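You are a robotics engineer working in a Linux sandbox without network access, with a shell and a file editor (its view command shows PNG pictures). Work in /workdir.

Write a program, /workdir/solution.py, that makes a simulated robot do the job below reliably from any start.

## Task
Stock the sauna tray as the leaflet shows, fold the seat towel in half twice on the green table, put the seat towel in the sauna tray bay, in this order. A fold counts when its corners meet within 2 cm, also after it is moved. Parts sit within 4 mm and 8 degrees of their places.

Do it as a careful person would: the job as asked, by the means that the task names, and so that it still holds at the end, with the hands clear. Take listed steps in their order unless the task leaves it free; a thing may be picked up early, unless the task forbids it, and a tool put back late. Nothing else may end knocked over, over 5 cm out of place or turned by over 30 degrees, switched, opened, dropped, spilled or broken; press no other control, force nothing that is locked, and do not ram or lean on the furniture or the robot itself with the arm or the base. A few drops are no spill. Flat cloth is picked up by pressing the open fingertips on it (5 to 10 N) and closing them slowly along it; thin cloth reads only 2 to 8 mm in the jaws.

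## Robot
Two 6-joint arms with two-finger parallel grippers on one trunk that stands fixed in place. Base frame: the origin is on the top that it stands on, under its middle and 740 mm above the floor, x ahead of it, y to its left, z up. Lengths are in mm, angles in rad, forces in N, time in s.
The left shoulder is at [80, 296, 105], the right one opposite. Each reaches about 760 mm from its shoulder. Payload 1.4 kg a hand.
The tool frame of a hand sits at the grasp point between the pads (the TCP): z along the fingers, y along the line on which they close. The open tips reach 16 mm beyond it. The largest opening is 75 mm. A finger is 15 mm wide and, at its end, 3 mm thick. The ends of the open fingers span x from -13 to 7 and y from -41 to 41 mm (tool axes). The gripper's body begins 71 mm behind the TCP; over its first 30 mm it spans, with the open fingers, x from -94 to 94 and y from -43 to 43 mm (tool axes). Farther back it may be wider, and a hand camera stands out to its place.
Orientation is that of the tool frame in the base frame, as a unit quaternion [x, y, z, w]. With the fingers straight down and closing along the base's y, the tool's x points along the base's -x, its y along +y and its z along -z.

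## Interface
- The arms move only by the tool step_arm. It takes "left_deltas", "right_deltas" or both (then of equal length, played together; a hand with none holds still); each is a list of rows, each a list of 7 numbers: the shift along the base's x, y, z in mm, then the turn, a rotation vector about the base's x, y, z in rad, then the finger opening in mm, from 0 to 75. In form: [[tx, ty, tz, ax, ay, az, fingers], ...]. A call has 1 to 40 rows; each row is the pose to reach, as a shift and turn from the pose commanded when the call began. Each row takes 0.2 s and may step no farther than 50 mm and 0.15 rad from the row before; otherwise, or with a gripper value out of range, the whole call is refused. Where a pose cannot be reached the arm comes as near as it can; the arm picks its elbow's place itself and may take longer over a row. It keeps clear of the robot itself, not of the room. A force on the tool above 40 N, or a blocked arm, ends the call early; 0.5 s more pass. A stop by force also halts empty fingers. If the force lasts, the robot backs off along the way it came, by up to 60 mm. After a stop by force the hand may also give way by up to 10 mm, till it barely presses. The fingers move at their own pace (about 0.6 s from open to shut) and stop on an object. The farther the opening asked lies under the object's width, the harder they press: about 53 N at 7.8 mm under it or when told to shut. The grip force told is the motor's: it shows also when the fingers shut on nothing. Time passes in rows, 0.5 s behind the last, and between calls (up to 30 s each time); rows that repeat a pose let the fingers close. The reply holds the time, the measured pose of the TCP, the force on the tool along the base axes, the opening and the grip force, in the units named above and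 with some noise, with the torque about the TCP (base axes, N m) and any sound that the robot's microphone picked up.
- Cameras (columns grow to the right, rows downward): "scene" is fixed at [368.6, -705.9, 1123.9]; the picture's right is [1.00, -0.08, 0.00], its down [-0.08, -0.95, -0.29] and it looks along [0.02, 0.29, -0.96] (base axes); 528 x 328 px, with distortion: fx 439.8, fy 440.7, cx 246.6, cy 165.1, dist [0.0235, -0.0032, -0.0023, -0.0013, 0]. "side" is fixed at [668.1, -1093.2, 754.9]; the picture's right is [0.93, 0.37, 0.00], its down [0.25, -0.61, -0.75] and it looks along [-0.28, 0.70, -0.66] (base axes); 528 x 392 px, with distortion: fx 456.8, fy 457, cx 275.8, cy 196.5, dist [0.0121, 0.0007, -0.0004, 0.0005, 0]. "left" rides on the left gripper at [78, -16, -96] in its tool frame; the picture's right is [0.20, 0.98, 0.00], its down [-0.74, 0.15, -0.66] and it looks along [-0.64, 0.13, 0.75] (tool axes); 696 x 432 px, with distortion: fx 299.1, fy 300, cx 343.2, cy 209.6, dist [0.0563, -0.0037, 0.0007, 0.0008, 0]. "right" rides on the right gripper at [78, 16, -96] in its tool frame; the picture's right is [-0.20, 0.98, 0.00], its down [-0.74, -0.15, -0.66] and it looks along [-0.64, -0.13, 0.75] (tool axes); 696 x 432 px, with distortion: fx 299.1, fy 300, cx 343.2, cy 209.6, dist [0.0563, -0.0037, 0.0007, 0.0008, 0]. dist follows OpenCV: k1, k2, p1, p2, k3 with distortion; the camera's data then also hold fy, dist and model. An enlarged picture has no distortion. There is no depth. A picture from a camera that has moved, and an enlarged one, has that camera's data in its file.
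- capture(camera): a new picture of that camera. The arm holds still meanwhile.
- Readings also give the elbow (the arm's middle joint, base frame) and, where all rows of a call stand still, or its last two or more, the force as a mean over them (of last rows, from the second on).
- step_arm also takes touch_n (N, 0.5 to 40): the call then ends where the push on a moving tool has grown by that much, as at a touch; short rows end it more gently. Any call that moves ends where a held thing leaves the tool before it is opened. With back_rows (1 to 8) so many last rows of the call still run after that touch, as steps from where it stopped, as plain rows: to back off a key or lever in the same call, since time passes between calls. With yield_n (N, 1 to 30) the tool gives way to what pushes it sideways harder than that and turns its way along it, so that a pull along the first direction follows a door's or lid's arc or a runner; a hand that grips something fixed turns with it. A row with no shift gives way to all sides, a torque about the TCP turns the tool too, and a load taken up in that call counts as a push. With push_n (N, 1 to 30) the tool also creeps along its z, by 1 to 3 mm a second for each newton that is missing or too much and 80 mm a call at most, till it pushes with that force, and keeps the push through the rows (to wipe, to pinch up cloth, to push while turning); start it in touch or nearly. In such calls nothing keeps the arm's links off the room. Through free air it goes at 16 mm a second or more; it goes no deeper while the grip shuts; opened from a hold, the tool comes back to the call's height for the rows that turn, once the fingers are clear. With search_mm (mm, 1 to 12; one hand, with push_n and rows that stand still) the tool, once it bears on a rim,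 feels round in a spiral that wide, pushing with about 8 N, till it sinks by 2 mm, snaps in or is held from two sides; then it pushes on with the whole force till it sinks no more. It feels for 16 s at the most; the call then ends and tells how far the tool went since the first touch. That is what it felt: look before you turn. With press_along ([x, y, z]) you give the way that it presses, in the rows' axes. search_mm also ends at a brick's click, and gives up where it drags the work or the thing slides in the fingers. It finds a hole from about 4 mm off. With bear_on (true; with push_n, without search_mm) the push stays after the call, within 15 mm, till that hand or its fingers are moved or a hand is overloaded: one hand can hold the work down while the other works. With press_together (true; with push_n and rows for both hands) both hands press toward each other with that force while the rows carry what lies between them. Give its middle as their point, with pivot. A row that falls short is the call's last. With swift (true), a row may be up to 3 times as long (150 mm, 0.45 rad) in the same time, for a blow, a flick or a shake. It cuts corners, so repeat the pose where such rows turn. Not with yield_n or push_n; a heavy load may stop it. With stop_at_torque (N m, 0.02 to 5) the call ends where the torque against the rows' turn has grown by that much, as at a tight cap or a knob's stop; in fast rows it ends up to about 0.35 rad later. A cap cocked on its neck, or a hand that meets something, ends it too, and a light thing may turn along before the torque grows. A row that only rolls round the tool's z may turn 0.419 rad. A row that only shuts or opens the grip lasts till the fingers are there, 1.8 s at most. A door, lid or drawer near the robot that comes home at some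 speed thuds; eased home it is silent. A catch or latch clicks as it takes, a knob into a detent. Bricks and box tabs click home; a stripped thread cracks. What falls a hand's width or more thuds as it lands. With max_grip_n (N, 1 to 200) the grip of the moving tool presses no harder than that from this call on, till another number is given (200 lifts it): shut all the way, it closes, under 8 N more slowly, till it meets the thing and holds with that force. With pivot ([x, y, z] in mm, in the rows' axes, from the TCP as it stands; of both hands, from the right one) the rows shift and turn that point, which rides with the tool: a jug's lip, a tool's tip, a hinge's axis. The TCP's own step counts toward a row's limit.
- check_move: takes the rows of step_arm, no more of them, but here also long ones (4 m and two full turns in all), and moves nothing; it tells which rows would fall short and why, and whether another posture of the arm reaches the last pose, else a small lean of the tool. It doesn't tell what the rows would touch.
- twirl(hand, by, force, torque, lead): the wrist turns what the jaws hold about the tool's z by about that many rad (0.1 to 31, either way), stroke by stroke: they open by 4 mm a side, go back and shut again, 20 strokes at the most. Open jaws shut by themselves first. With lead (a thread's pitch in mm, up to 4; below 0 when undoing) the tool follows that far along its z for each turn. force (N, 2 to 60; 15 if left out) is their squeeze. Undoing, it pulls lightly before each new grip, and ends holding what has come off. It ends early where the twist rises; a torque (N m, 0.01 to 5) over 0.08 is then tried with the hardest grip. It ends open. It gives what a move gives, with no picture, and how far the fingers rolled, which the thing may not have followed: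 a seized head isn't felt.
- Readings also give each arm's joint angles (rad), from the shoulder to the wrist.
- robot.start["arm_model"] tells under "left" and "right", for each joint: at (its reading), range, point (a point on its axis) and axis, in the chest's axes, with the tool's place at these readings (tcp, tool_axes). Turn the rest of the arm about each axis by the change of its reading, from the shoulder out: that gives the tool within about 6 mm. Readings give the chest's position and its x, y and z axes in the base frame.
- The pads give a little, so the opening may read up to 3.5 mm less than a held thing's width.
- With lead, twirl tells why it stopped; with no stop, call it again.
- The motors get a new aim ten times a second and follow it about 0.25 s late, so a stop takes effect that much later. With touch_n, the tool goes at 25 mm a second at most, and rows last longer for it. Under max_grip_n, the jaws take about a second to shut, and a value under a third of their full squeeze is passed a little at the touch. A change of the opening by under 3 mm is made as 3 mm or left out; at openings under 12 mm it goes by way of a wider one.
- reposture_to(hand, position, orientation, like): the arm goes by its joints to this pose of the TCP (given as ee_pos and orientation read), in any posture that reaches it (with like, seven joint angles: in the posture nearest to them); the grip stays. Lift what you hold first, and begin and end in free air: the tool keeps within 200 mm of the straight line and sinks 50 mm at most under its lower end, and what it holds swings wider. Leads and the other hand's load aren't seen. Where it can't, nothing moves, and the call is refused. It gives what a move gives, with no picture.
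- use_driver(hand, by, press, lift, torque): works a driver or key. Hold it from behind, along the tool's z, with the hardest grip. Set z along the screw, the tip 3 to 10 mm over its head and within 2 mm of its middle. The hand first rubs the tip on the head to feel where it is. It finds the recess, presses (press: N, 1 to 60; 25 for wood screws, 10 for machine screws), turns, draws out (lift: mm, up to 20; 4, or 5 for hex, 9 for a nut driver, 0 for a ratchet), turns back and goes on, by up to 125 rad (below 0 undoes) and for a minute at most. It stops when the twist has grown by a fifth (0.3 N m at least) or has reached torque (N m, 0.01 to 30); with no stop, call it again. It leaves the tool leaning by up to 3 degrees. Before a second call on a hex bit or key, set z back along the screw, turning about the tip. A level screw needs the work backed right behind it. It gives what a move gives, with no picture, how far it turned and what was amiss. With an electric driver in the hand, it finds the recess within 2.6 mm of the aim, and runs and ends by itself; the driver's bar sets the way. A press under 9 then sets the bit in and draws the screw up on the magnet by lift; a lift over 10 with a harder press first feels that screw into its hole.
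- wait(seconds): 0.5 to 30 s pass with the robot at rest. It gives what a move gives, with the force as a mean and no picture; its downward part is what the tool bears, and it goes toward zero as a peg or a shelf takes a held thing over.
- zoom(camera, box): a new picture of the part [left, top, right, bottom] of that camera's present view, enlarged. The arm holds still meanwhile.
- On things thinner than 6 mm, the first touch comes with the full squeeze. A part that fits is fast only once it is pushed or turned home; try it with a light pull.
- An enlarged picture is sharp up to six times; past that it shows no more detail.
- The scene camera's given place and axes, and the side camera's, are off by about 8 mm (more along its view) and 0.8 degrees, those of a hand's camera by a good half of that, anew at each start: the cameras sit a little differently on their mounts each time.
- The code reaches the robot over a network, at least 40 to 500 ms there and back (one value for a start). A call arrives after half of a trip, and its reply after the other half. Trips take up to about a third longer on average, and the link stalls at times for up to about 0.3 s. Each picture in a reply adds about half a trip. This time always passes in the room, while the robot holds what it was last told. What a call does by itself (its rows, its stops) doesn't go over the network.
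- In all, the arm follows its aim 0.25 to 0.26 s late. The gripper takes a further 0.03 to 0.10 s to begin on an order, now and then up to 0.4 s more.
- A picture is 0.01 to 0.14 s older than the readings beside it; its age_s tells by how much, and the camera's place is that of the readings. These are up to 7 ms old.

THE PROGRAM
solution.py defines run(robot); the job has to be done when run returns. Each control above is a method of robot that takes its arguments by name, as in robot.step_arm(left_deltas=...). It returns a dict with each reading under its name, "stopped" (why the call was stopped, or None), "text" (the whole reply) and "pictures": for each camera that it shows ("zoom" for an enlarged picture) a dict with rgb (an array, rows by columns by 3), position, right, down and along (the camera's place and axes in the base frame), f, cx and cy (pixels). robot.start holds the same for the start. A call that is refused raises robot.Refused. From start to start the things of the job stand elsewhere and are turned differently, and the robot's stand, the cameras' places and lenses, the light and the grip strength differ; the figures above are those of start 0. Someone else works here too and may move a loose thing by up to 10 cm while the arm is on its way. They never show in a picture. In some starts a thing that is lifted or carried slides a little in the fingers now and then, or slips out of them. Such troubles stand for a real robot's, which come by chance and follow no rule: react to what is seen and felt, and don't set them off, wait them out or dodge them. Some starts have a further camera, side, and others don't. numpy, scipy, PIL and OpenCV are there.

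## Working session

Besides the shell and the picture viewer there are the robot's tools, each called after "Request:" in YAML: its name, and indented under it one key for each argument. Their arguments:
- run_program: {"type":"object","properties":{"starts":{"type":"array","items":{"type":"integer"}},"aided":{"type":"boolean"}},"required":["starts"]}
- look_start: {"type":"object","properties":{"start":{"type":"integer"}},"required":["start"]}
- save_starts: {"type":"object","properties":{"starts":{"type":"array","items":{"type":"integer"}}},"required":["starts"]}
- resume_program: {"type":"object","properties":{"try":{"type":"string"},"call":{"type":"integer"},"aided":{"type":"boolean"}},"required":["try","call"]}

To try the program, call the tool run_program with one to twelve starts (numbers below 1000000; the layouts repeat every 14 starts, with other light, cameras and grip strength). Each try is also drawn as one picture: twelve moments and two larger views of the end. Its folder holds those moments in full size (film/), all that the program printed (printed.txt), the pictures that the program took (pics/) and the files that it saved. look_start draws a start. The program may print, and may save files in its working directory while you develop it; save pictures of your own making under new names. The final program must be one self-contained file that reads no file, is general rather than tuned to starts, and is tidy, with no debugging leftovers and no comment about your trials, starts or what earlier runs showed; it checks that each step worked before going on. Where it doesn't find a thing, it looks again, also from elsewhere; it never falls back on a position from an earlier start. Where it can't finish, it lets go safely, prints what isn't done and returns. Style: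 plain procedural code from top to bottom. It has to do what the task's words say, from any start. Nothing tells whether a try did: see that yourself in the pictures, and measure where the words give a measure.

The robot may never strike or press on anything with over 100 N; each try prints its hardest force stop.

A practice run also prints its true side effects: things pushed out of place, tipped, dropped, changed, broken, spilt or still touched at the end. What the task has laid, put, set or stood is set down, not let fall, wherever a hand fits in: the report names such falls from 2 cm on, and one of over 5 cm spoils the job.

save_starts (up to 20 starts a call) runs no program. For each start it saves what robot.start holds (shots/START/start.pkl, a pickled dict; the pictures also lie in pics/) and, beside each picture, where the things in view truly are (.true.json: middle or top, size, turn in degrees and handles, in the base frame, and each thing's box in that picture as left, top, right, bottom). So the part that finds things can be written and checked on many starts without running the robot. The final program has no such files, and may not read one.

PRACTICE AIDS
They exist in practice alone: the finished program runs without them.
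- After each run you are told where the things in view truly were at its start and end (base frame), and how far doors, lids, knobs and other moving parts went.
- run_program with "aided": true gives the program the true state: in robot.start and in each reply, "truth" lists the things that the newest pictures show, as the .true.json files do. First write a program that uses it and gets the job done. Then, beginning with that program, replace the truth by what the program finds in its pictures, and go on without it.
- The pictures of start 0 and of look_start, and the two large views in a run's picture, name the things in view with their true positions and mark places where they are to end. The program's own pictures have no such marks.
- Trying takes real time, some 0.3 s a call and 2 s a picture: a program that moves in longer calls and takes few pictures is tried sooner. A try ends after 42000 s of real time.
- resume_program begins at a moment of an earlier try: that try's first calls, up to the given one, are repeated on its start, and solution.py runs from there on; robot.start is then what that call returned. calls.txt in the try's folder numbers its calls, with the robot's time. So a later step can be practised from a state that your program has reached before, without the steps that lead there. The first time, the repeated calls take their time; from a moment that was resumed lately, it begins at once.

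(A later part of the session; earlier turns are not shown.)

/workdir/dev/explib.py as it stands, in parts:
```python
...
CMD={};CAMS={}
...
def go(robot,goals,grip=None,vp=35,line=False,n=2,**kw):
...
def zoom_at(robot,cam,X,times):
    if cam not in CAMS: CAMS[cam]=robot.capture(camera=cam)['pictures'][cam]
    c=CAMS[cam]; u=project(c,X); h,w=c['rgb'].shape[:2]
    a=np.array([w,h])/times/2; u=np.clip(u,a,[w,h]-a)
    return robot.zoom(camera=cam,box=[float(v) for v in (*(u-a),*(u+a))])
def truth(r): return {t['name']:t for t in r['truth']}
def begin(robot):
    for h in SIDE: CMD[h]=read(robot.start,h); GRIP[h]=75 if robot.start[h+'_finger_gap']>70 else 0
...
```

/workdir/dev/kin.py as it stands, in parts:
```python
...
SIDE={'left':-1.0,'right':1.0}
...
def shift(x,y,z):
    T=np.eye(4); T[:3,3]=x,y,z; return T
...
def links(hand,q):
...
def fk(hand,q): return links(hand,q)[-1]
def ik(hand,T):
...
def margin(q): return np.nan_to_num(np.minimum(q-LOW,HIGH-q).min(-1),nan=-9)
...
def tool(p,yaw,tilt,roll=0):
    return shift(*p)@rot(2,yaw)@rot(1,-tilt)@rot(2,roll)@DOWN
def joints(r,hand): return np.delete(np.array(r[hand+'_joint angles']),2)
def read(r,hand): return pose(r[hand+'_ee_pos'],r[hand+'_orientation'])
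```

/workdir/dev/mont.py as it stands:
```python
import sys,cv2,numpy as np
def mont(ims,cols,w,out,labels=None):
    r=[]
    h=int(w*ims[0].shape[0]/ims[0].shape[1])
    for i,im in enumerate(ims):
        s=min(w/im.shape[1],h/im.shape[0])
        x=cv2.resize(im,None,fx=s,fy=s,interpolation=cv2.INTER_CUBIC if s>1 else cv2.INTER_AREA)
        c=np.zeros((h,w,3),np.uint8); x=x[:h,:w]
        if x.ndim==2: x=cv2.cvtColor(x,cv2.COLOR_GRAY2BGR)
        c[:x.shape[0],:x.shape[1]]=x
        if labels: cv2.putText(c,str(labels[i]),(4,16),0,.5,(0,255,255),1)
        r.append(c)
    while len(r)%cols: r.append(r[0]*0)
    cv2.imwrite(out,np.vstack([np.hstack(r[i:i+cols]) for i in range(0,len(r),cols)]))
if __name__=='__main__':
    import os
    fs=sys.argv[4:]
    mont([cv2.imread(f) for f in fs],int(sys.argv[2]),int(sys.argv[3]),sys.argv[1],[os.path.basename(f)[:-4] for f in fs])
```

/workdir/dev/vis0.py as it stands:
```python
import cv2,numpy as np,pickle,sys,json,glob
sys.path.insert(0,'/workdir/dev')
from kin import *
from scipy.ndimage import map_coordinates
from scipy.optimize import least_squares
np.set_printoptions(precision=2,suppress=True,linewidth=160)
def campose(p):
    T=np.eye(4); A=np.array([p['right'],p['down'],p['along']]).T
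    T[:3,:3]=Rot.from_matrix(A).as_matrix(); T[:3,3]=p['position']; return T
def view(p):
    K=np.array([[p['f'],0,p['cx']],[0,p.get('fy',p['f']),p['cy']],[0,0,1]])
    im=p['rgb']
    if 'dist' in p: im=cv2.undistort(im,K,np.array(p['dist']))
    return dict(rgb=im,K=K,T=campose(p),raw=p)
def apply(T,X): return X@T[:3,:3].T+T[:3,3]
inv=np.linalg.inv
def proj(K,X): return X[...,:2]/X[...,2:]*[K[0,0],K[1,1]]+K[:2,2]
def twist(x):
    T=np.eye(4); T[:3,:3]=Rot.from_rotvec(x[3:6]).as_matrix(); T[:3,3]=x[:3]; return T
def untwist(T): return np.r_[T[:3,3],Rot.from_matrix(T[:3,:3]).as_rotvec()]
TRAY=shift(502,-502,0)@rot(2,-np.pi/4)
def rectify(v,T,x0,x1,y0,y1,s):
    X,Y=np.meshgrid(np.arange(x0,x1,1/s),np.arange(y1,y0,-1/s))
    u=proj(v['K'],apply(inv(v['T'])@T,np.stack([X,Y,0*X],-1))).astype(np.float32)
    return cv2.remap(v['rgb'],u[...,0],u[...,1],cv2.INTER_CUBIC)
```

View /workdir/tmp/a.png

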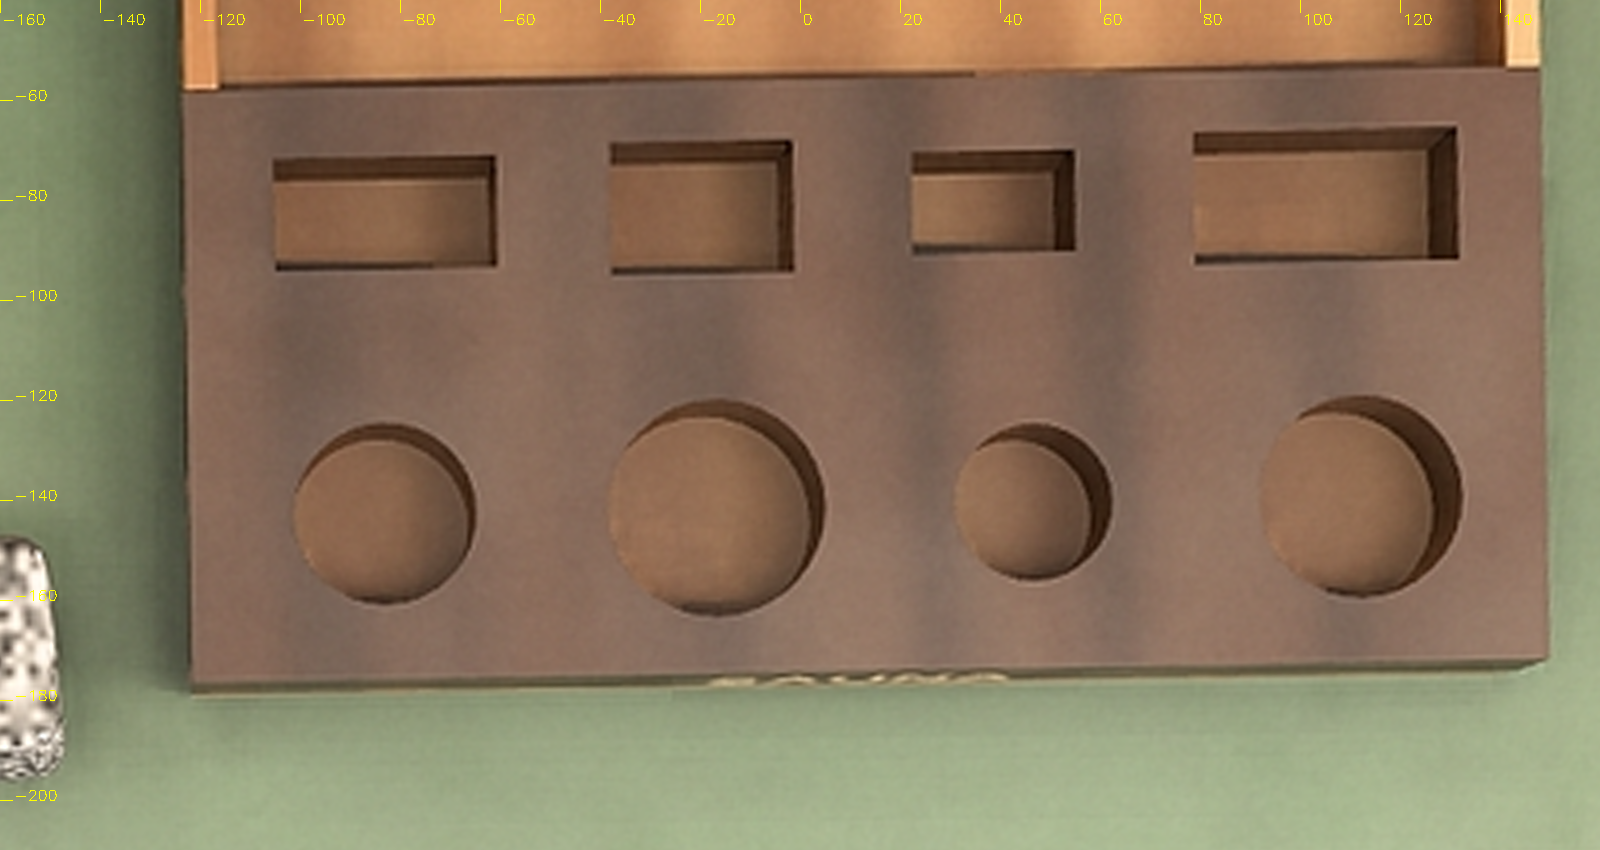

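```bash
cd /workdir; cat >> dev/vis0.py <<'EOF'
HOLES=np.array([[-96,-87,44,22],[-32.5,-87,36,26],[25.5,-87,32,20],[92,-87,52,26],[-96.5,-147,36,0],[-30.5,-147,43,0],[32.5,-147,31,0],[98,-147,40,0]],float)
def seg(a,b,step):
    a,b=np.array(a,float),np.array(b,float); L=np.linalg.norm(b-a); n=max(2,int(L/step))
    return np.c_[a+(np.arange(n)[:,None]+.5)/n*(b-a),np.tile((b-a)/L,(n,1))]
def rect(x,y,w,h,z,step):
    c=[(x-w/2,y-h/2,z),(x+w/2,y-h/2,z),(x+w/2,y+h/2,z),(x-w/2,y+h/2,z)]
    return np.vstack([seg(c[i],c[(i+1)%4],step) for i in range(4)])
def circ(x,y,d,z,n):
    a=np.arange(n)*2*np.pi/n
    return np.c_[x+d/2*np.cos(a),y+d/2*np.sin(a),z+0*a,-np.sin(a),np.cos(a),0*a]
def tray_edges():
    E=[rect(x,y,w,h,30,5) if h else circ(x,y,w,30,24) for x,y,w,h in HOLES]
    E+=[rect(0,0,270,360,30,8),seg((-135,-62,30),(135,-62,30),8)]
    return np.vstack(E),np.concatenate([[i]*len(e) for i,e in enumerate(E)])
def prep(v,blur=.8):
    return cv2.GaussianBlur(np.log(v['rgb'].astype(np.float32)+12),(0,0),blur)
def samp(im,u):
    s=u.shape[:-1]; u=u.reshape(s[0],-1,2).astype(np.float32)
    return cv2.remap(im,u[...,0],u[...,1],cv2.INTER_LINEAR,borderMode=cv2.BORDER_REPLICATE).reshape(s+im.shape[2:])
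def fit(v,E,T,mask=None,sig=(8,5,3,2,1.5,1,1)):
    im=prep(v);K=v['K'];h,w=im.shape[:2]
    for s in sig:
        for it in range(2):
            X=apply(T,E[:,:3]);u=proj(K,X);t=proj(K,X+E[:,3:]@T[:3,:3].T*.1)-u;t/=np.linalg.norm(t,axis=1)[:,None];n=t[:,::-1]*[1,-1]
            ok=(X[:,2]>20)&(u>4).all(1)&(u<[w-5,h-5]).all(1)
            if mask is not None: ok&=samp(mask,u[:,None])[:,0]<.5
            S=np.arange(-3*s-1,3*s+1.1,.5)
            P=sum(samp(im,u[:,None]+n[:,None]*S[:,None]+t[:,None]*k) for k in(-1.5,0,1.5))/3
            g=np.linalg.norm(P[:,2:]-P[:,:-2],axis=2);S=S[1:-1]
            pk=(g[:,1:-1]>=g[:,2:])&(g[:,1:-1]>=g[:,:-2])
            sc=pk*np.sqrt(g[:,1:-1])*np.exp(-S[1:-1]**2/2/s/s);j=sc.argmax(1)+1;i=np.arange(len(j))
            a,b,c=g[i,j-1],g[i,j],g[i,j+1]
            d=S[j]+.25*(a-c)/np.minimum(a-2*b+c,-1e-9)
            wt=ok*(sc.max(1)>0)*np.minimum(b/.08,1)**2/(1+(d/s*1.5)**2)
            d=np.where(wt>0,d,0)
            J=np.stack([((proj(K,apply(T@twist(e*h_),E[:,:3]))-u)*n).sum(1)/h_ for e,h_ in zip(np.eye(6),[.01]*3+[1e-4]*3)],1)
            H=J.T@(J*wt[:,None]);T=T@twist(np.linalg.solve(H+np.diag([.01]*3+[1e3]*3),J.T@(wt*d)))
    return T,H,d,wt,u,n
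def coarse(v,E,T,mask,rng=6):
    im=prep(v,2.5);gx=cv2.Sobel(im,-1,1,0);gy=cv2.Sobel(im,-1,0,1);K=v['K']
    G=np.dstack([(gx*gx).sum(2),(gx*gy).sum(2),(gy*gy).sum(2)]); G/=(G[...,:1]+G[...,2:]+.05); G*=(mask[...,None]<.5); G[[0,-1]]=0;G[:,[0,-1]]=0
    a=np.radians(np.arange(-rng,rng+.1,1));Rs=Rot.from_rotvec(np.stack(np.meshgrid(a,a,a),-1).reshape(-1,3)).as_matrix()
    X=apply(T,E[:,:3]);u=proj(K,X);t=proj(K,X+E[:,3:]@T[:3,:3].T*.1)-u;t/=np.linalg.norm(t,axis=1)[:,None];n=t[:,::-1]*[1,-1]
    g=samp(G,proj(K,X@Rs.transpose(0,2,1)))
    sc=((g[...,0]-g[...,2])*(n[:,0]**2-n[:,1]**2)+4*g[...,1]*n[:,0]*n[:,1]).sum(1)
    D=np.eye(4);D[:3,:3]=Rs[sc.argmax()];return D@T
EOF
python3 - <<'EOF'
exec(open('dev/vis0.py').read())
from mont import mont
L=pickle.load(open('runs/003_start3/log.pkl','rb'))
E,ID=tray_edges()
V=[view(l['p']['pictures']['right']) for l in L]
mask=(np.median([v['rgb'].max(2) for v in V],0)<70).astype(np.float32); mask[:140]=0;mask=cv2.dilate(mask,np.ones((9,9)))
out=[];ims=[];A=np.zeros((10,3,3));B=np.zeros((10,3))
for l,v in zip(L,V):
    T0=inv(v['T'])@TRAY
    T,H,d,wt,u,n=fit(v,E,coarse(v,E,T0,mask),mask,(4,3,2,1.5,1,1))
    C=TRAY@inv(T);e=untwist(inv(v['T'])@C)
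    print(e[:3],np.degrees(e[3:]),'w %.0f rms %.2f'%(wt.sum(),np.sqrt((wt*d*d).sum()/wt.sum())),np.degrees(joints(l['r'],'right')).round(0))
    out.append(dict(q=joints(l['r'],'right'),T=T,H=H,mount=inv(read(l['r'],'right'))@v['T'],r=l['r'],cmd=l['cmd']))
    for k in range(8):
        m=ID==k;c=HOLES[k,:2];dirs=[np.array([1,0,0]),np.array([0,1,0]),np.c_[E[m,4],-E[m,3],0*E[m,3]]/2]
        J=np.stack([((proj(v['K'],apply(T,E[m,:3]+.01*dd))-u[m])*n[m]).sum(1)/.01 for dd in dirs],1)
        A[k]+=J.T@(J*wt[m,None]);B[k]+=J.T@(wt[m]*d[m])
    im=v['rgb'][:,:,::-1].copy()
    for p,w in zip(u,wt):
        if w>0: cv2.circle(im,tuple(int(x) for x in p.round()),1,(0,int(255*w),255-int(255*w)),-1)
    ims.append(im)
for k in range(8): print(k,HOLES[k,:3]+np.linalg.solve(A[k],B[k]))
print(out[0]['mount'],out[9]['mount'])
pickle.dump(out,open('tmp/cal3.pkl','wb'));mont(ims[:6],3,600,'tmp/a.png')
EOF
```

```text
[-2.94 -2.06 -6.66] [-2.7   0.93 -1.17] w 250 rms 0.39 [-39.  -6.  91.  71.  86. -54.]
[-5.66 -1.76 -6.31] [-2.89  2.05 -1.18] w 234 rms 0.37 [-45.  15.  77.  69.  76. -42.]
[-3.39 -2.   -4.24] [-2.91  2.17 -1.48] w 181 rms 0.48 [-45.   4.  88.  64.  72. -28.]
[-1.27 -1.56 -4.54] [-2.6   2.16 -1.11] w 153 rms 0.51 [-34.   2.  88.  62.  82. -16.]
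[-11.93   2.03  -6.17] [-2.98  3.64 -0.41] w 130 rms 0.50 [-67.   2. 101.  49.  47. -20.]
[-5.37 10.99 -4.51] [-0.18  3.76  0.57] w 144 rms 0.52 [-45. -20. 124.  28.  83.  34.]
[-5.56  4.49 -4.18] [-0.69  3.04  1.26] w 155 rms 0.48 [-26.   4.  88.  57. 104.  17.]
[-3.28 13.16 -3.59] [2.7  2.83 0.85] w 209 rms 0.38 [-27.  25.  55.  81. 106.  79.]
[-6.33  3.23 -4.08] [-1.79  3.16  0.08] w 184 rms 0.41 [-43.  16.  64.  81.  81.  -2.]
[-3.45  0.31 -3.79] [-1.47  2.71  0.93] w 204 rms 0.45 [-24.   7.  84.  68. 105.  -4.]
[-7.48  6.7  -4.14] [-0.76  3.6   0.67] w 211 rms 0.41 [-41.   5.  80.  72.  86.  19.]
[-5.19 13.81 -6.34] [1.88 2.87 2.11] w 178 rms 0.54 [-18.   2.  94.  55. 114.  53.]
[-3.75  9.97 -4.49] [1.79 2.9  1.12] w 196 rms 0.45 [-21.   3.  88.  64. 112.  66.]
[-6.81 -1.69 -7.  ] [-3.47  2.26 -1.22] w 214 rms 0.50 [-58. -15. 112.  53.  58. -42.]
[-2.57 15.18 -5.88] [1.27 2.93 1.77] w 177 rms 0.57 [-24. -19. 122.  32. 103.  51.]
[-3.6 -1.5 -3.4] [-2.33  2.7  -0.39] w 158 rms 0.47 [-36.  27.  55.  80.  85.  -5.]
[-1.28 -1.12 -7.08] [-2.63  0.72 -2.  ] w 227 rms 0.36 [-41.  -1.  86.  70.  78. -68.]
[-5.36 -2.6  -9.77] [-3.01  1.07 -2.39] w 239 rms 0.46 [-58. -10. 104.  59.  62. -73.]
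[-8.89  1.92 -6.01] [-2.47  2.63  0.66] w 171 rms 0.48 [-45. -17. 118.  36.  81. -12.]
[-5.79  5.47 -5.17] [-0.77  3.3   0.98] w 155 rms 0.50 [-28.  -5. 107.  38. 101.  18.]
[-5.29  7.37 -4.3 ] [0.42 3.06 1.39] w 198 rms 0.46 [-21.  -1.  89.  63. 107.  39.]
[-5.18 -2.96 -9.56] [-3.36  1.23 -1.48] w 209 rms 0.47 [-48.  -7. 104.  49.  71. -58.]
[-6.38  5.5  -3.39] [-0.15  3.03  1.47] w 162 rms 0.48 [-26.   4.  89.  58. 108.  26.]
[-3.97 -2.44 -4.9 ] [-2.63  2.25  0.87] w 131 rms 0.59 [-32.   1.  96.  48.  96.  -9.]
0 [-95.62 -87.    43.62]
1 [-32.33 -86.89  35.73]
2 [ 25.98 -86.88  31.42]
3 [ 92.52 -86.94  51.44]
4 [ -96.38 -146.82   35.65]
5 [ -30.37 -146.72   42.57]
6 [  33.16 -146.66   29.91]
7 [  98.77 -146.69   38.9 ]
[[ -0.2   -0.74  -0.64  77.76]
 [  0.98  -0.15  -0.13  17.05]
 [  0.    -0.66   0.75 -95.27]
 [  0.     0.     0.     1.  ]] [[ -0.2   -0.74  -0.64  77.98]
 [  0.98  -0.15  -0.13  16.77]
 [ -0.    -0.66   0.75 -95.26]
 [  0.     0.     0.     1.  ]]
```

```bash
cd /workdir; cat > dev/calfit.py <<'EOF'
exec(open('dev/vis0.py').read())
D=pickle.load(open('tmp/cal3.pkl','rb'))
Q=np.array([d['q'] for d in D]);M=np.mean([d['mount'] for d in D],0)
h='right'
def torque(h,q):
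    L=links(h,q);s=SIDE[h]
    coms=[(1,(0,0,132),1.2),(2,(122,0,40),1.0),(3,(0,0,-50),.45),(4,(0,0,-20),.4),(5,(-40,0,-100),.8)]
    ax=[(0,2,s),(1,1,1),(2,1,1),(3,1,1),(4,0,-s),(4,2,-s)]
    out=[]
    for j,(l,a,sg) in enumerate(ax):
        t=0
        for k,c,m in coms:
            if k>=j: t=t+np.cross((L[k]@np.r_[c,1])[...,:3]-L[l][...,:3,3],[0,0,-9.81e-3*m])
        out.append((t*L[l][...,:3,a]).sum(-1)*sg if j else 0*q[...,0])
    return np.stack(out,-1)
TQ=torque(h,Q)
lag=np.array([ik(h,d['cmd'])-d['q'] for d in D])
prev=np.sign(Q-np.vstack([Q[:1]*0,Q[:-1]]))
feats={'off':np.ones_like(Q),'tq':TQ,'stq':np.tanh(TQ/.05),'scale':Q-Q.mean(0),'dir':prev,'lag':lag*57}
def solve(use,geo=False):
    def res(x,raw=False):
        dq=sum(feats[f]*x[6+6*i:12+6*i] for i,f in enumerate(use))
        F=fk(h,Q+np.radians(dq))@M@twist(x[:6]*[1,1,1,1/57,1/57,1/57])
        B=twist(x[-6:]*[1,1,1,1/57,1/57,1/57]) if geo else np.eye(4)
        e=np.array([untwist(inv(d['T'])@inv(f)@TRAY@B) for d,f in zip(D,F)])
        if raw: return np.array([untwist(inv(f@inv(M))@TRAY@B@inv(d['T'])@inv(M)) for d,f in zip(D,F)])
        return np.r_[np.concatenate([np.linalg.cholesky(inv(inv(d['H'])*4+np.diag([.05]*3+[1e-6]*3))).T@a for d,a in zip(D,e)]),x/5]
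    r=least_squares(res,np.zeros(6+6*len(use)+6*geo))
    e=res(r.x,True)
    print(use,geo,'cost %.0f'%r.cost,'rms',np.sqrt((e**2).mean(0))*[1,1,1,57,57,57]);print(r.x.reshape(-1,6))
solve(['off']);solve(['off','tq']);solve(['off','tq','dir']);solve(['off','tq','stq']);solve(['off','tq','scale']);solve(['off','tq','dir','stq']);solve(['off','tq','dir','stq','scale'],True)
print(TQ.min(0),TQ.max(0))
EOF
python3 dev/calfit.py
```

```text
['off'] False cost 612 rms [1.68 3.11 1.96 0.74 0.48 0.38]
[[-0.4   2.78 -9.7  -0.26  1.28 -0.48]
 [-1.33 -0.18  0.25 -1.69 -2.3  -1.48]]
['off', 'tq'] False cost 427 rms [1.52 2.34 1.63 0.58 0.44 0.41]
[[-0.09  5.72 -9.69 -0.03  1.33 -0.69]
 [-1.39 -1.35  4.57 -3.14 -2.41 -1.29]
 [-0.    0.06 -0.46  0.26  0.14 12.49]]
['off', 'tq', 'dir'] False cost 376 rms [1.59 2.18 1.59 0.56 0.45 0.43]
[[-0.15  5.42 -9.07 -0.04  1.3  -0.6 ]
 [-1.35 -1.7   5.16 -3.37 -2.38 -1.36]
 [ 0.    0.09 -0.53  0.53  0.69  0.55]
 [ 0.07 -0.05 -0.05 -0.05  0.1  -0.17]]
['off', 'tq', 'stq'] False cost 379 rms [1.62 2.27 1.54 0.52 0.45 0.43]
[[-0.17  5.05 -8.99 -0.06  1.31 -0.59]
 [-1.35 -0.77  2.14 -1.53 -2.36 -1.38]
 [-0.    0.07 -0.41  0.28 -0.83  0.09]
 [ 0.   -0.77  2.14 -1.53  0.22  1.14]]
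['off', 'tq', 'scale'] False cost 350 rms [1.7  1.69 1.78 0.47 0.46 0.38]
[[-0.08  6.67 -7.56  0.3   1.23 -0.5 ]
 [-1.25 -3.66  8.04 -3.14 -2.23 -1.37]
 [ 0.    0.31 -0.88 -0.3  -0.35 12.51]
 [ 1.35 -2.44 -0.65 -1.5   0.56  0.04]]
['off', 'tq', 'dir', 'stq'] False cost 338 rms [1.67 2.17 1.51 0.51 0.46 0.43]
[[-0.21  4.93 -8.44 -0.06  1.28 -0.52]
 [-1.31 -0.91  2.39 -1.62 -2.33 -1.42]
 [-0.    0.1  -0.48  0.53 -0.2   0.06]
 [ 0.07 -0.04 -0.04 -0.04  0.11 -0.13]
 [-0.   -0.91  2.39 -1.62  0.21  0.29]]
['off', 'tq', 'dir', 'stq', 'scale'] True cost 185 rms [1.02 1.45 1.4  0.4  0.31 0.27]
[[  1.17   4.39  -2.84   0.47   1.34  -1.64]
 [ -0.9    1.2   -0.94  -1.29  -1.97   0.19]
 [  0.    -0.3    0.51  -0.01   1.18   0.05]
 [  0.02   0.02   0.    -0.     0.07  -0.07]
 [  0.     1.2   -0.94  -1.29   0.15   1.18]
 [  0.73   2.75  -0.28   0.08   0.64   0.27]
 [  3.2    1.39 -14.01  -0.82   1.7   -0.68]]
[-0.    3.66  5.36  0.48 -0.2  -0.02] [-0.    9.2   6.57  1.23  0.35  0.01]
```

```bash
cd /workdir
cat > dev/exp2.py <<'EOF'
def run(robot):
    begin(robot); h='right'; L=[]
    go(robot,{h:tool((230,-540,300),-.95,1.0)})
    cam=robot.start['pictures']['scene']['position']
    p=np.array([470,-330,330.]); d=(p-cam)/np.linalg.norm(p-cam)
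    z=np.array([1,-.1,0]); z=z-d*(z@d); z/=np.linalg.norm(z); w=np.cross(z,d)
    for R,P in ((np.c_[d,w,z],p),(np.c_[w,-d,z],p),(np.c_[-w,d,z],p)):
        T=np.eye(4);T[:3,:3]=R;T[:3,3]=P
        for g in (75,25):
            r=go(robot,{h:T},grip=g); r=go(robot,{h:T})
            L.append((r,zoom_at(robot,'scene',P-z*110,2.5),robot.capture(camera=h)))
    p=np.array([330,-330,560.]); d=(p-cam)/np.linalg.norm(p-cam)
    T=tool((420,-330,470),-.1,2.4)
    for g in (75,25):
        r=go(robot,{h:T},grip=g); r=go(robot,{h:T})
        L.append((r,zoom_at(robot,'scene',T[:3,3]-T[:3,2]*80,2),robot.capture(camera=h)))
    pickle.dump(L,open('log.pkl','wb'))
EOF
cat dev/kin.py dev/explib.py dev/exp2.py > solution.py
```

```text
(no output)
```

Request:
run_program:
  starts: [3]

```text
start 3: the program ran to its end; ended at 36 s after 34 calls; force stops 0; side effects: none; picture: runs/008_start3/film.png
truly, at the start (base frame, mm): tar shampoo bottle middle [389.0, -237.0, 57.0], turned 175.0 degrees; lotion bottle middle [214.0, -383.0, 52.0], turned 178.0 degrees; birch scent bottle middle [288.0, -411.0, 49.0], turned -101.0 degrees; sauna honey bottle middle [158.0, -332.0, 40.0], turned 169.0 degrees; tar soap bar middle [381.0, -367.0, 35.0], turned 99.0 degrees; sauna sand timer middle [453.0, -283.0, 9.0], turned -45.0 degrees; nail brush middle [314.0, -304.0, 43.0], turned -63.0 degrees; pumice stone middle [256.0, -505.0, 38.0], turned 50.0 degrees; seat towel middle [253.0, -141.0, 22.0], its own corners [[225.0, -122.0, 3.0], [132.0, -112.0, 5.0], [191.0, -238.0, 6.0], [366.0, -44.0, 3.0]], 27% lying open; green table top [375.0, -191.0, 0.0], turned -45.0 degrees; sauna tray bay top [541.0, -463.0, 5.0], turned -45.0 degrees; sauna tray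 middle [502.0, -502.0, 15.0], turned -45.0 degrees
truly, at the end (base frame, mm): tar shampoo bottle middle [389.0, -237.0, 57.0], turned 175.0 degrees; lotion bottle middle [214.0, -383.0, 52.0], turned 178.0 degrees; birch scent bottle middle [288.0, -411.0, 49.0], turned -101.0 degrees; sauna honey bottle middle [158.0, -332.0, 40.0], turned 169.0 degrees; tar soap bar middle [381.0, -367.0, 35.0], turned 99.0 degrees; sauna sand timer middle [453.0, -283.0, 9.0], turned -45.0 degrees; nail brush middle [314.0, -304.0, 43.0], turned -63.0 degrees; pumice stone middle [256.0, -505.0, 38.0], turned 50.0 degrees; seat towel middle [253.0, -141.0, 22.0], its own corners [[225.0, -122.0, 3.0], [132.0, -112.0, 5.0], [191.0, -238.0, 6.0], [366.0, -44.0, 3.0]], 27% lying open; sauna tray bay top [541.0, -463.0, 5.0], turned -45.0 degrees
right rows 12 wall 3.5 3.0 None [229.1, -538.4, 299.1] err [-0.9  1.6 -0.9] [1.1, -0.4, -0.4] 74.9 0.0
right rows 11 wall 3.1 5.8 None [467.9, -330.4, 328.5] err [-2.1 -0.4 -1.5] [1.2, 0.0, 1.0] 74.9 0.0
right rows 2 wall 1.1 6.9 None [468.0, -330.0, 328.0] err [-2.  0. -2.] [0.1, -0.5, 0.0] 74.9 0.0
right rows 2 wall 1.3 8.9 None [467.8, -331.6, 328.3] err [-2.2 -1.6 -1.7] [-0.5, 1.0, 0.6] 25.0 0.1
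right rows 2 wall 0.8 9.9 None [467.8, -331.6, 328.3] err [-2.2 -1.6 -1.7] [0.0, 0.0, 0.8] 25.0 0.1
right rows 14 wall 3.8 13.7 None [470.3, -329.7, 329.8] err [ 0.3  0.3 -0.2] [1.6, 0.7, -0.1] 74.9 0.2
right rows 2 wall 1.4 14.8 None [470.3, -329.7, 329.8] err [ 0.3  0.3 -0.2] [0.7, -0.3, 0.2] 74.9 0.0
right rows 2 wall 1.6 16.8 None [469.9, -329.5, 329.6] err [-0.1  0.5 -0.4] [0.2, 0.1, -0.2] 25.0 0.1
right rows 2 wall 0.9 17.8 None [469.9, -329.5, 329.6] err [-0.1  0.5 -0.4] [0.0, -0.4, -0.6] 25.0 0.1
right rows 27 wall 5.5 24.2 None [468.4, -330.0, 329.4] err [-1.6  0.  -0.6] [0.7, 0.0, -0.8] 73.1 0.0
right rows 2 wall 1.1 25.3 None [468.4, -329.9, 329.4] err [-1.6  0.1 -0.6] [0.0, 0.0, 0.1] 73.1 0.0
right rows 2 wall 1.4 27.1 None [468.3, -330.2, 329.3] err [-1.7 -0.2 -0.7] [0.6, -0.1, -0.6] 25.0 0.0
right rows 2 wall 0.8 28.1 None [468.3, -330.2, 329.3] err [-1.7 -0.2 -0.7] [-0.7, 0.1, -0.7] 25.0 0.1
right rows 13 wall 2.7 31.7 None [420.9, -330.5, 466.9] err [ 0.9 -0.5 -3.1] [0.0, 0.3, -0.2] 74.9 0.0
right rows 2 wall 1.2 32.7 None [420.9, -330.6, 466.9] err [ 0.9 -0.6 -3.1] [-0.5, 0.3, -0.1] 74.9 0.1
right rows 2 wall 1.2 34.5 None [419.7, -330.5, 469.2] err [-0.3 -0.5 -0.8] [1.1, -0.4, 0.7] 25.0 0.0
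right rows 2 wall 0.8 35.6 None [419.7, -330.5, 469.2] err [-0.3 -0.5 -0.8] [1.0, 0.3, 0.4] 25.0 0.0
```

```bash
cd /workdir; cat > dev/gripview.py <<'EOF'
exec(open('dev/vis0.py').read())
from mont import mont
L=pickle.load(open(sorted(glob.glob('runs/008*'))[-1]+'/log.pkl','rb'))
Z=pickle.load(open('runs/004_start3/log.pkl','rb'))
v=view(Z['scene','tray']['pictures']['zoom']);E,ID=tray_edges();m=np.zeros(v['rgb'].shape[:2],np.float32)
T=fit(v,E,inv(v['T'])@TRAY@shift(13,5,0),m)[0]; SC=TRAY@inv(T); print(untwist(inv(v['T'])@SC))
ims=[]
for i in (0,2,1,4):
    r,z,c=L[i];v=view(z['pictures']['zoom']);v['T']=SC
    F=fk('right',joints(r,'right')+np.radians([-1.33,-.18,.25,-1.69,-2.3,-1.48]))
    # picture x = tool z, picture y = tool y or x
    B=np.eye(4);B[:3,:3]=np.array([[0,0,1],[0,1,0],[-1,0,0]]).T if i<2 else np.array([[0,0,1],[1,0,0],[0,1,0]]).T
    if i<2:B[0,3]=-30
    im=rectify(v,F@B,-280,40,-120,120,3)[:,:,::-1].copy();im=(255*(im/255)**.6).astype(np.uint8)
    for x in range(-280,40,20):
        cv2.putText(im,str(x),((x+280)*3+2,14),0,.4,(0,255,255))
        for y in range(-120,120,20):
            cv2.circle(im,((x+280)*3,(120-y)*3),1,(0,255,255),-1);cv2.putText(im,str(y),(2,(120-y)*3),0,.4,(0,255,255))
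    ims.append(im)
mont(ims,2,960,'tmp/a.png')
EOF
python3 dev/gripview.py
```

```text
[-33.2   25.6    4.81   0.02   0.02   0.01]
```

View /workdir/tmp/a.png

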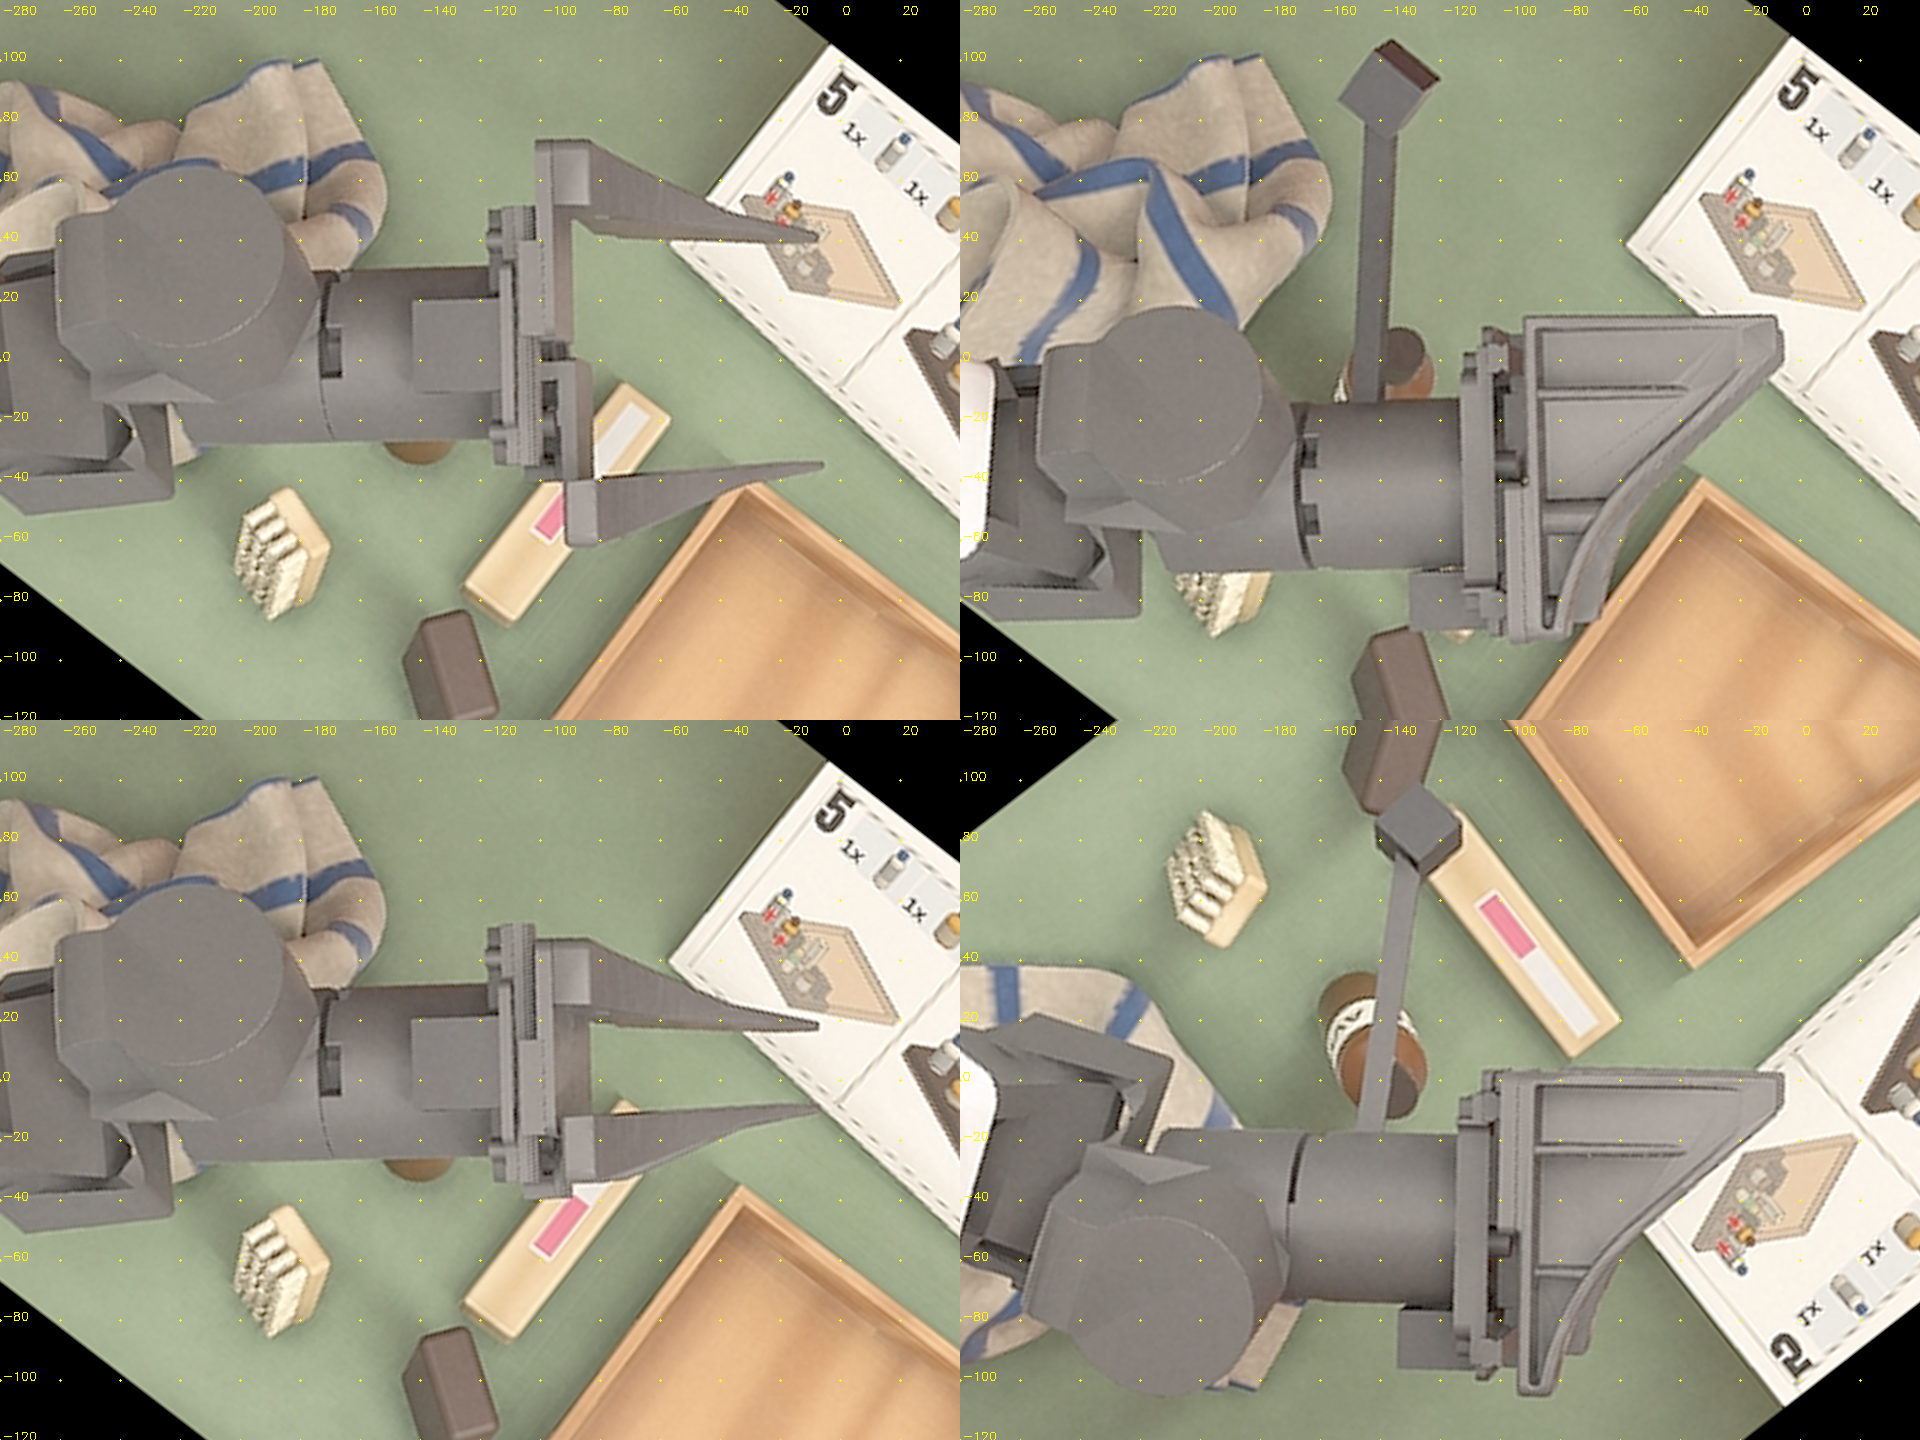

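```bash
cd /workdir
cat > dev/exp2.py <<'EOF'
def look_pose(h,rng,c,dist,yawc,zmin):
    while True:
        T=tool((0,0,0),yawc+rng.uniform(-.6,.6),rng.uniform(.3,1.1),rng.uniform(-1,1))
        cam=T@np.array([78,16*SIDE[h],-96,0]); d=T@np.array([-.33,-.1*SIDE[h],.94,0])
        T[:3,3]=c-d[:3]*rng.uniform(*dist)-cam[:3]
        q=ik(h,T); C=T[:3,3]+cam[:3]
        if margin(q)>.1 and min(T[2,3],C[2])>zmin and T[0,3]+T[1,3]<330 and q[1]>-.3: return T
def run(robot):
    begin(robot); h='right'; tr=truth(robot.start); L={'start':robot.start}
    p=CMD[h][:3,3]; yaw=np.arctan2(p[1]+300,p[0]-60)
    go(robot,{h:tool(p+[0,0,150],yaw,.9)},line=True)
    go(robot,{h:fk(h,np.array([-2.3,-.2,1.4,1.0,1.57,0]))})
    L['scene']=robot.capture(camera='scene'); CAMS['scene']=L['scene']['pictures']['scene']
    L['tiles']=[robot.zoom(camera='scene',box=[x,y,x+264,y+164]) for x in (0,264) for y in (0,164)]
    L['tray']=zoom_at(robot,'scene',(502,-502,30),2.2)
    L['insert']=zoom_at(robot,'scene',(424,-580,30),3.2)
    L['towel']=zoom_at(robot,'scene',tr['seat towel']['centre'],3)
    for n,t in tr.items():
        if 'tilt' in t and 'tray' not in n and n!='leaflet': L[n]=zoom_at(robot,'scene',t['centre'],5)
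    rng=np.random.default_rng(1); L['right']=[]; L['left']=[]
    go(robot,{h:tool((230,-540,300),-.95,1.0)})
    for i in range(12):
        T=look_pose(h,rng,np.array([450,-550,30]),(280,420),-.7,190)
        go(robot,{h:T}); r=go(robot,{h:T}); L[h].append((r,robot.capture(camera=h),T))
    go(robot,{h:fk(h,np.array([-2.3,-.2,1.4,1.0,1.57,0]))})
    h='left'; go(robot,{h:tool((300,100,300),-.7,.9)})
    for i in range(8):
        T=look_pose(h,rng,np.array([480,-520,30]),(550,750),-1.1,200)
        go(robot,{h:T}); r=go(robot,{h:T}); L[h].append((r,robot.capture(camera=h),T,robot.zoom(camera=h,box=[232,20,464,164])))
    pickle.dump(L,open('log.pkl','wb'))
_print=print
def print(*a): pass
EOF
cat dev/kin.py dev/explib.py dev/exp2.py > solution.py
```

```text
(no output)
```

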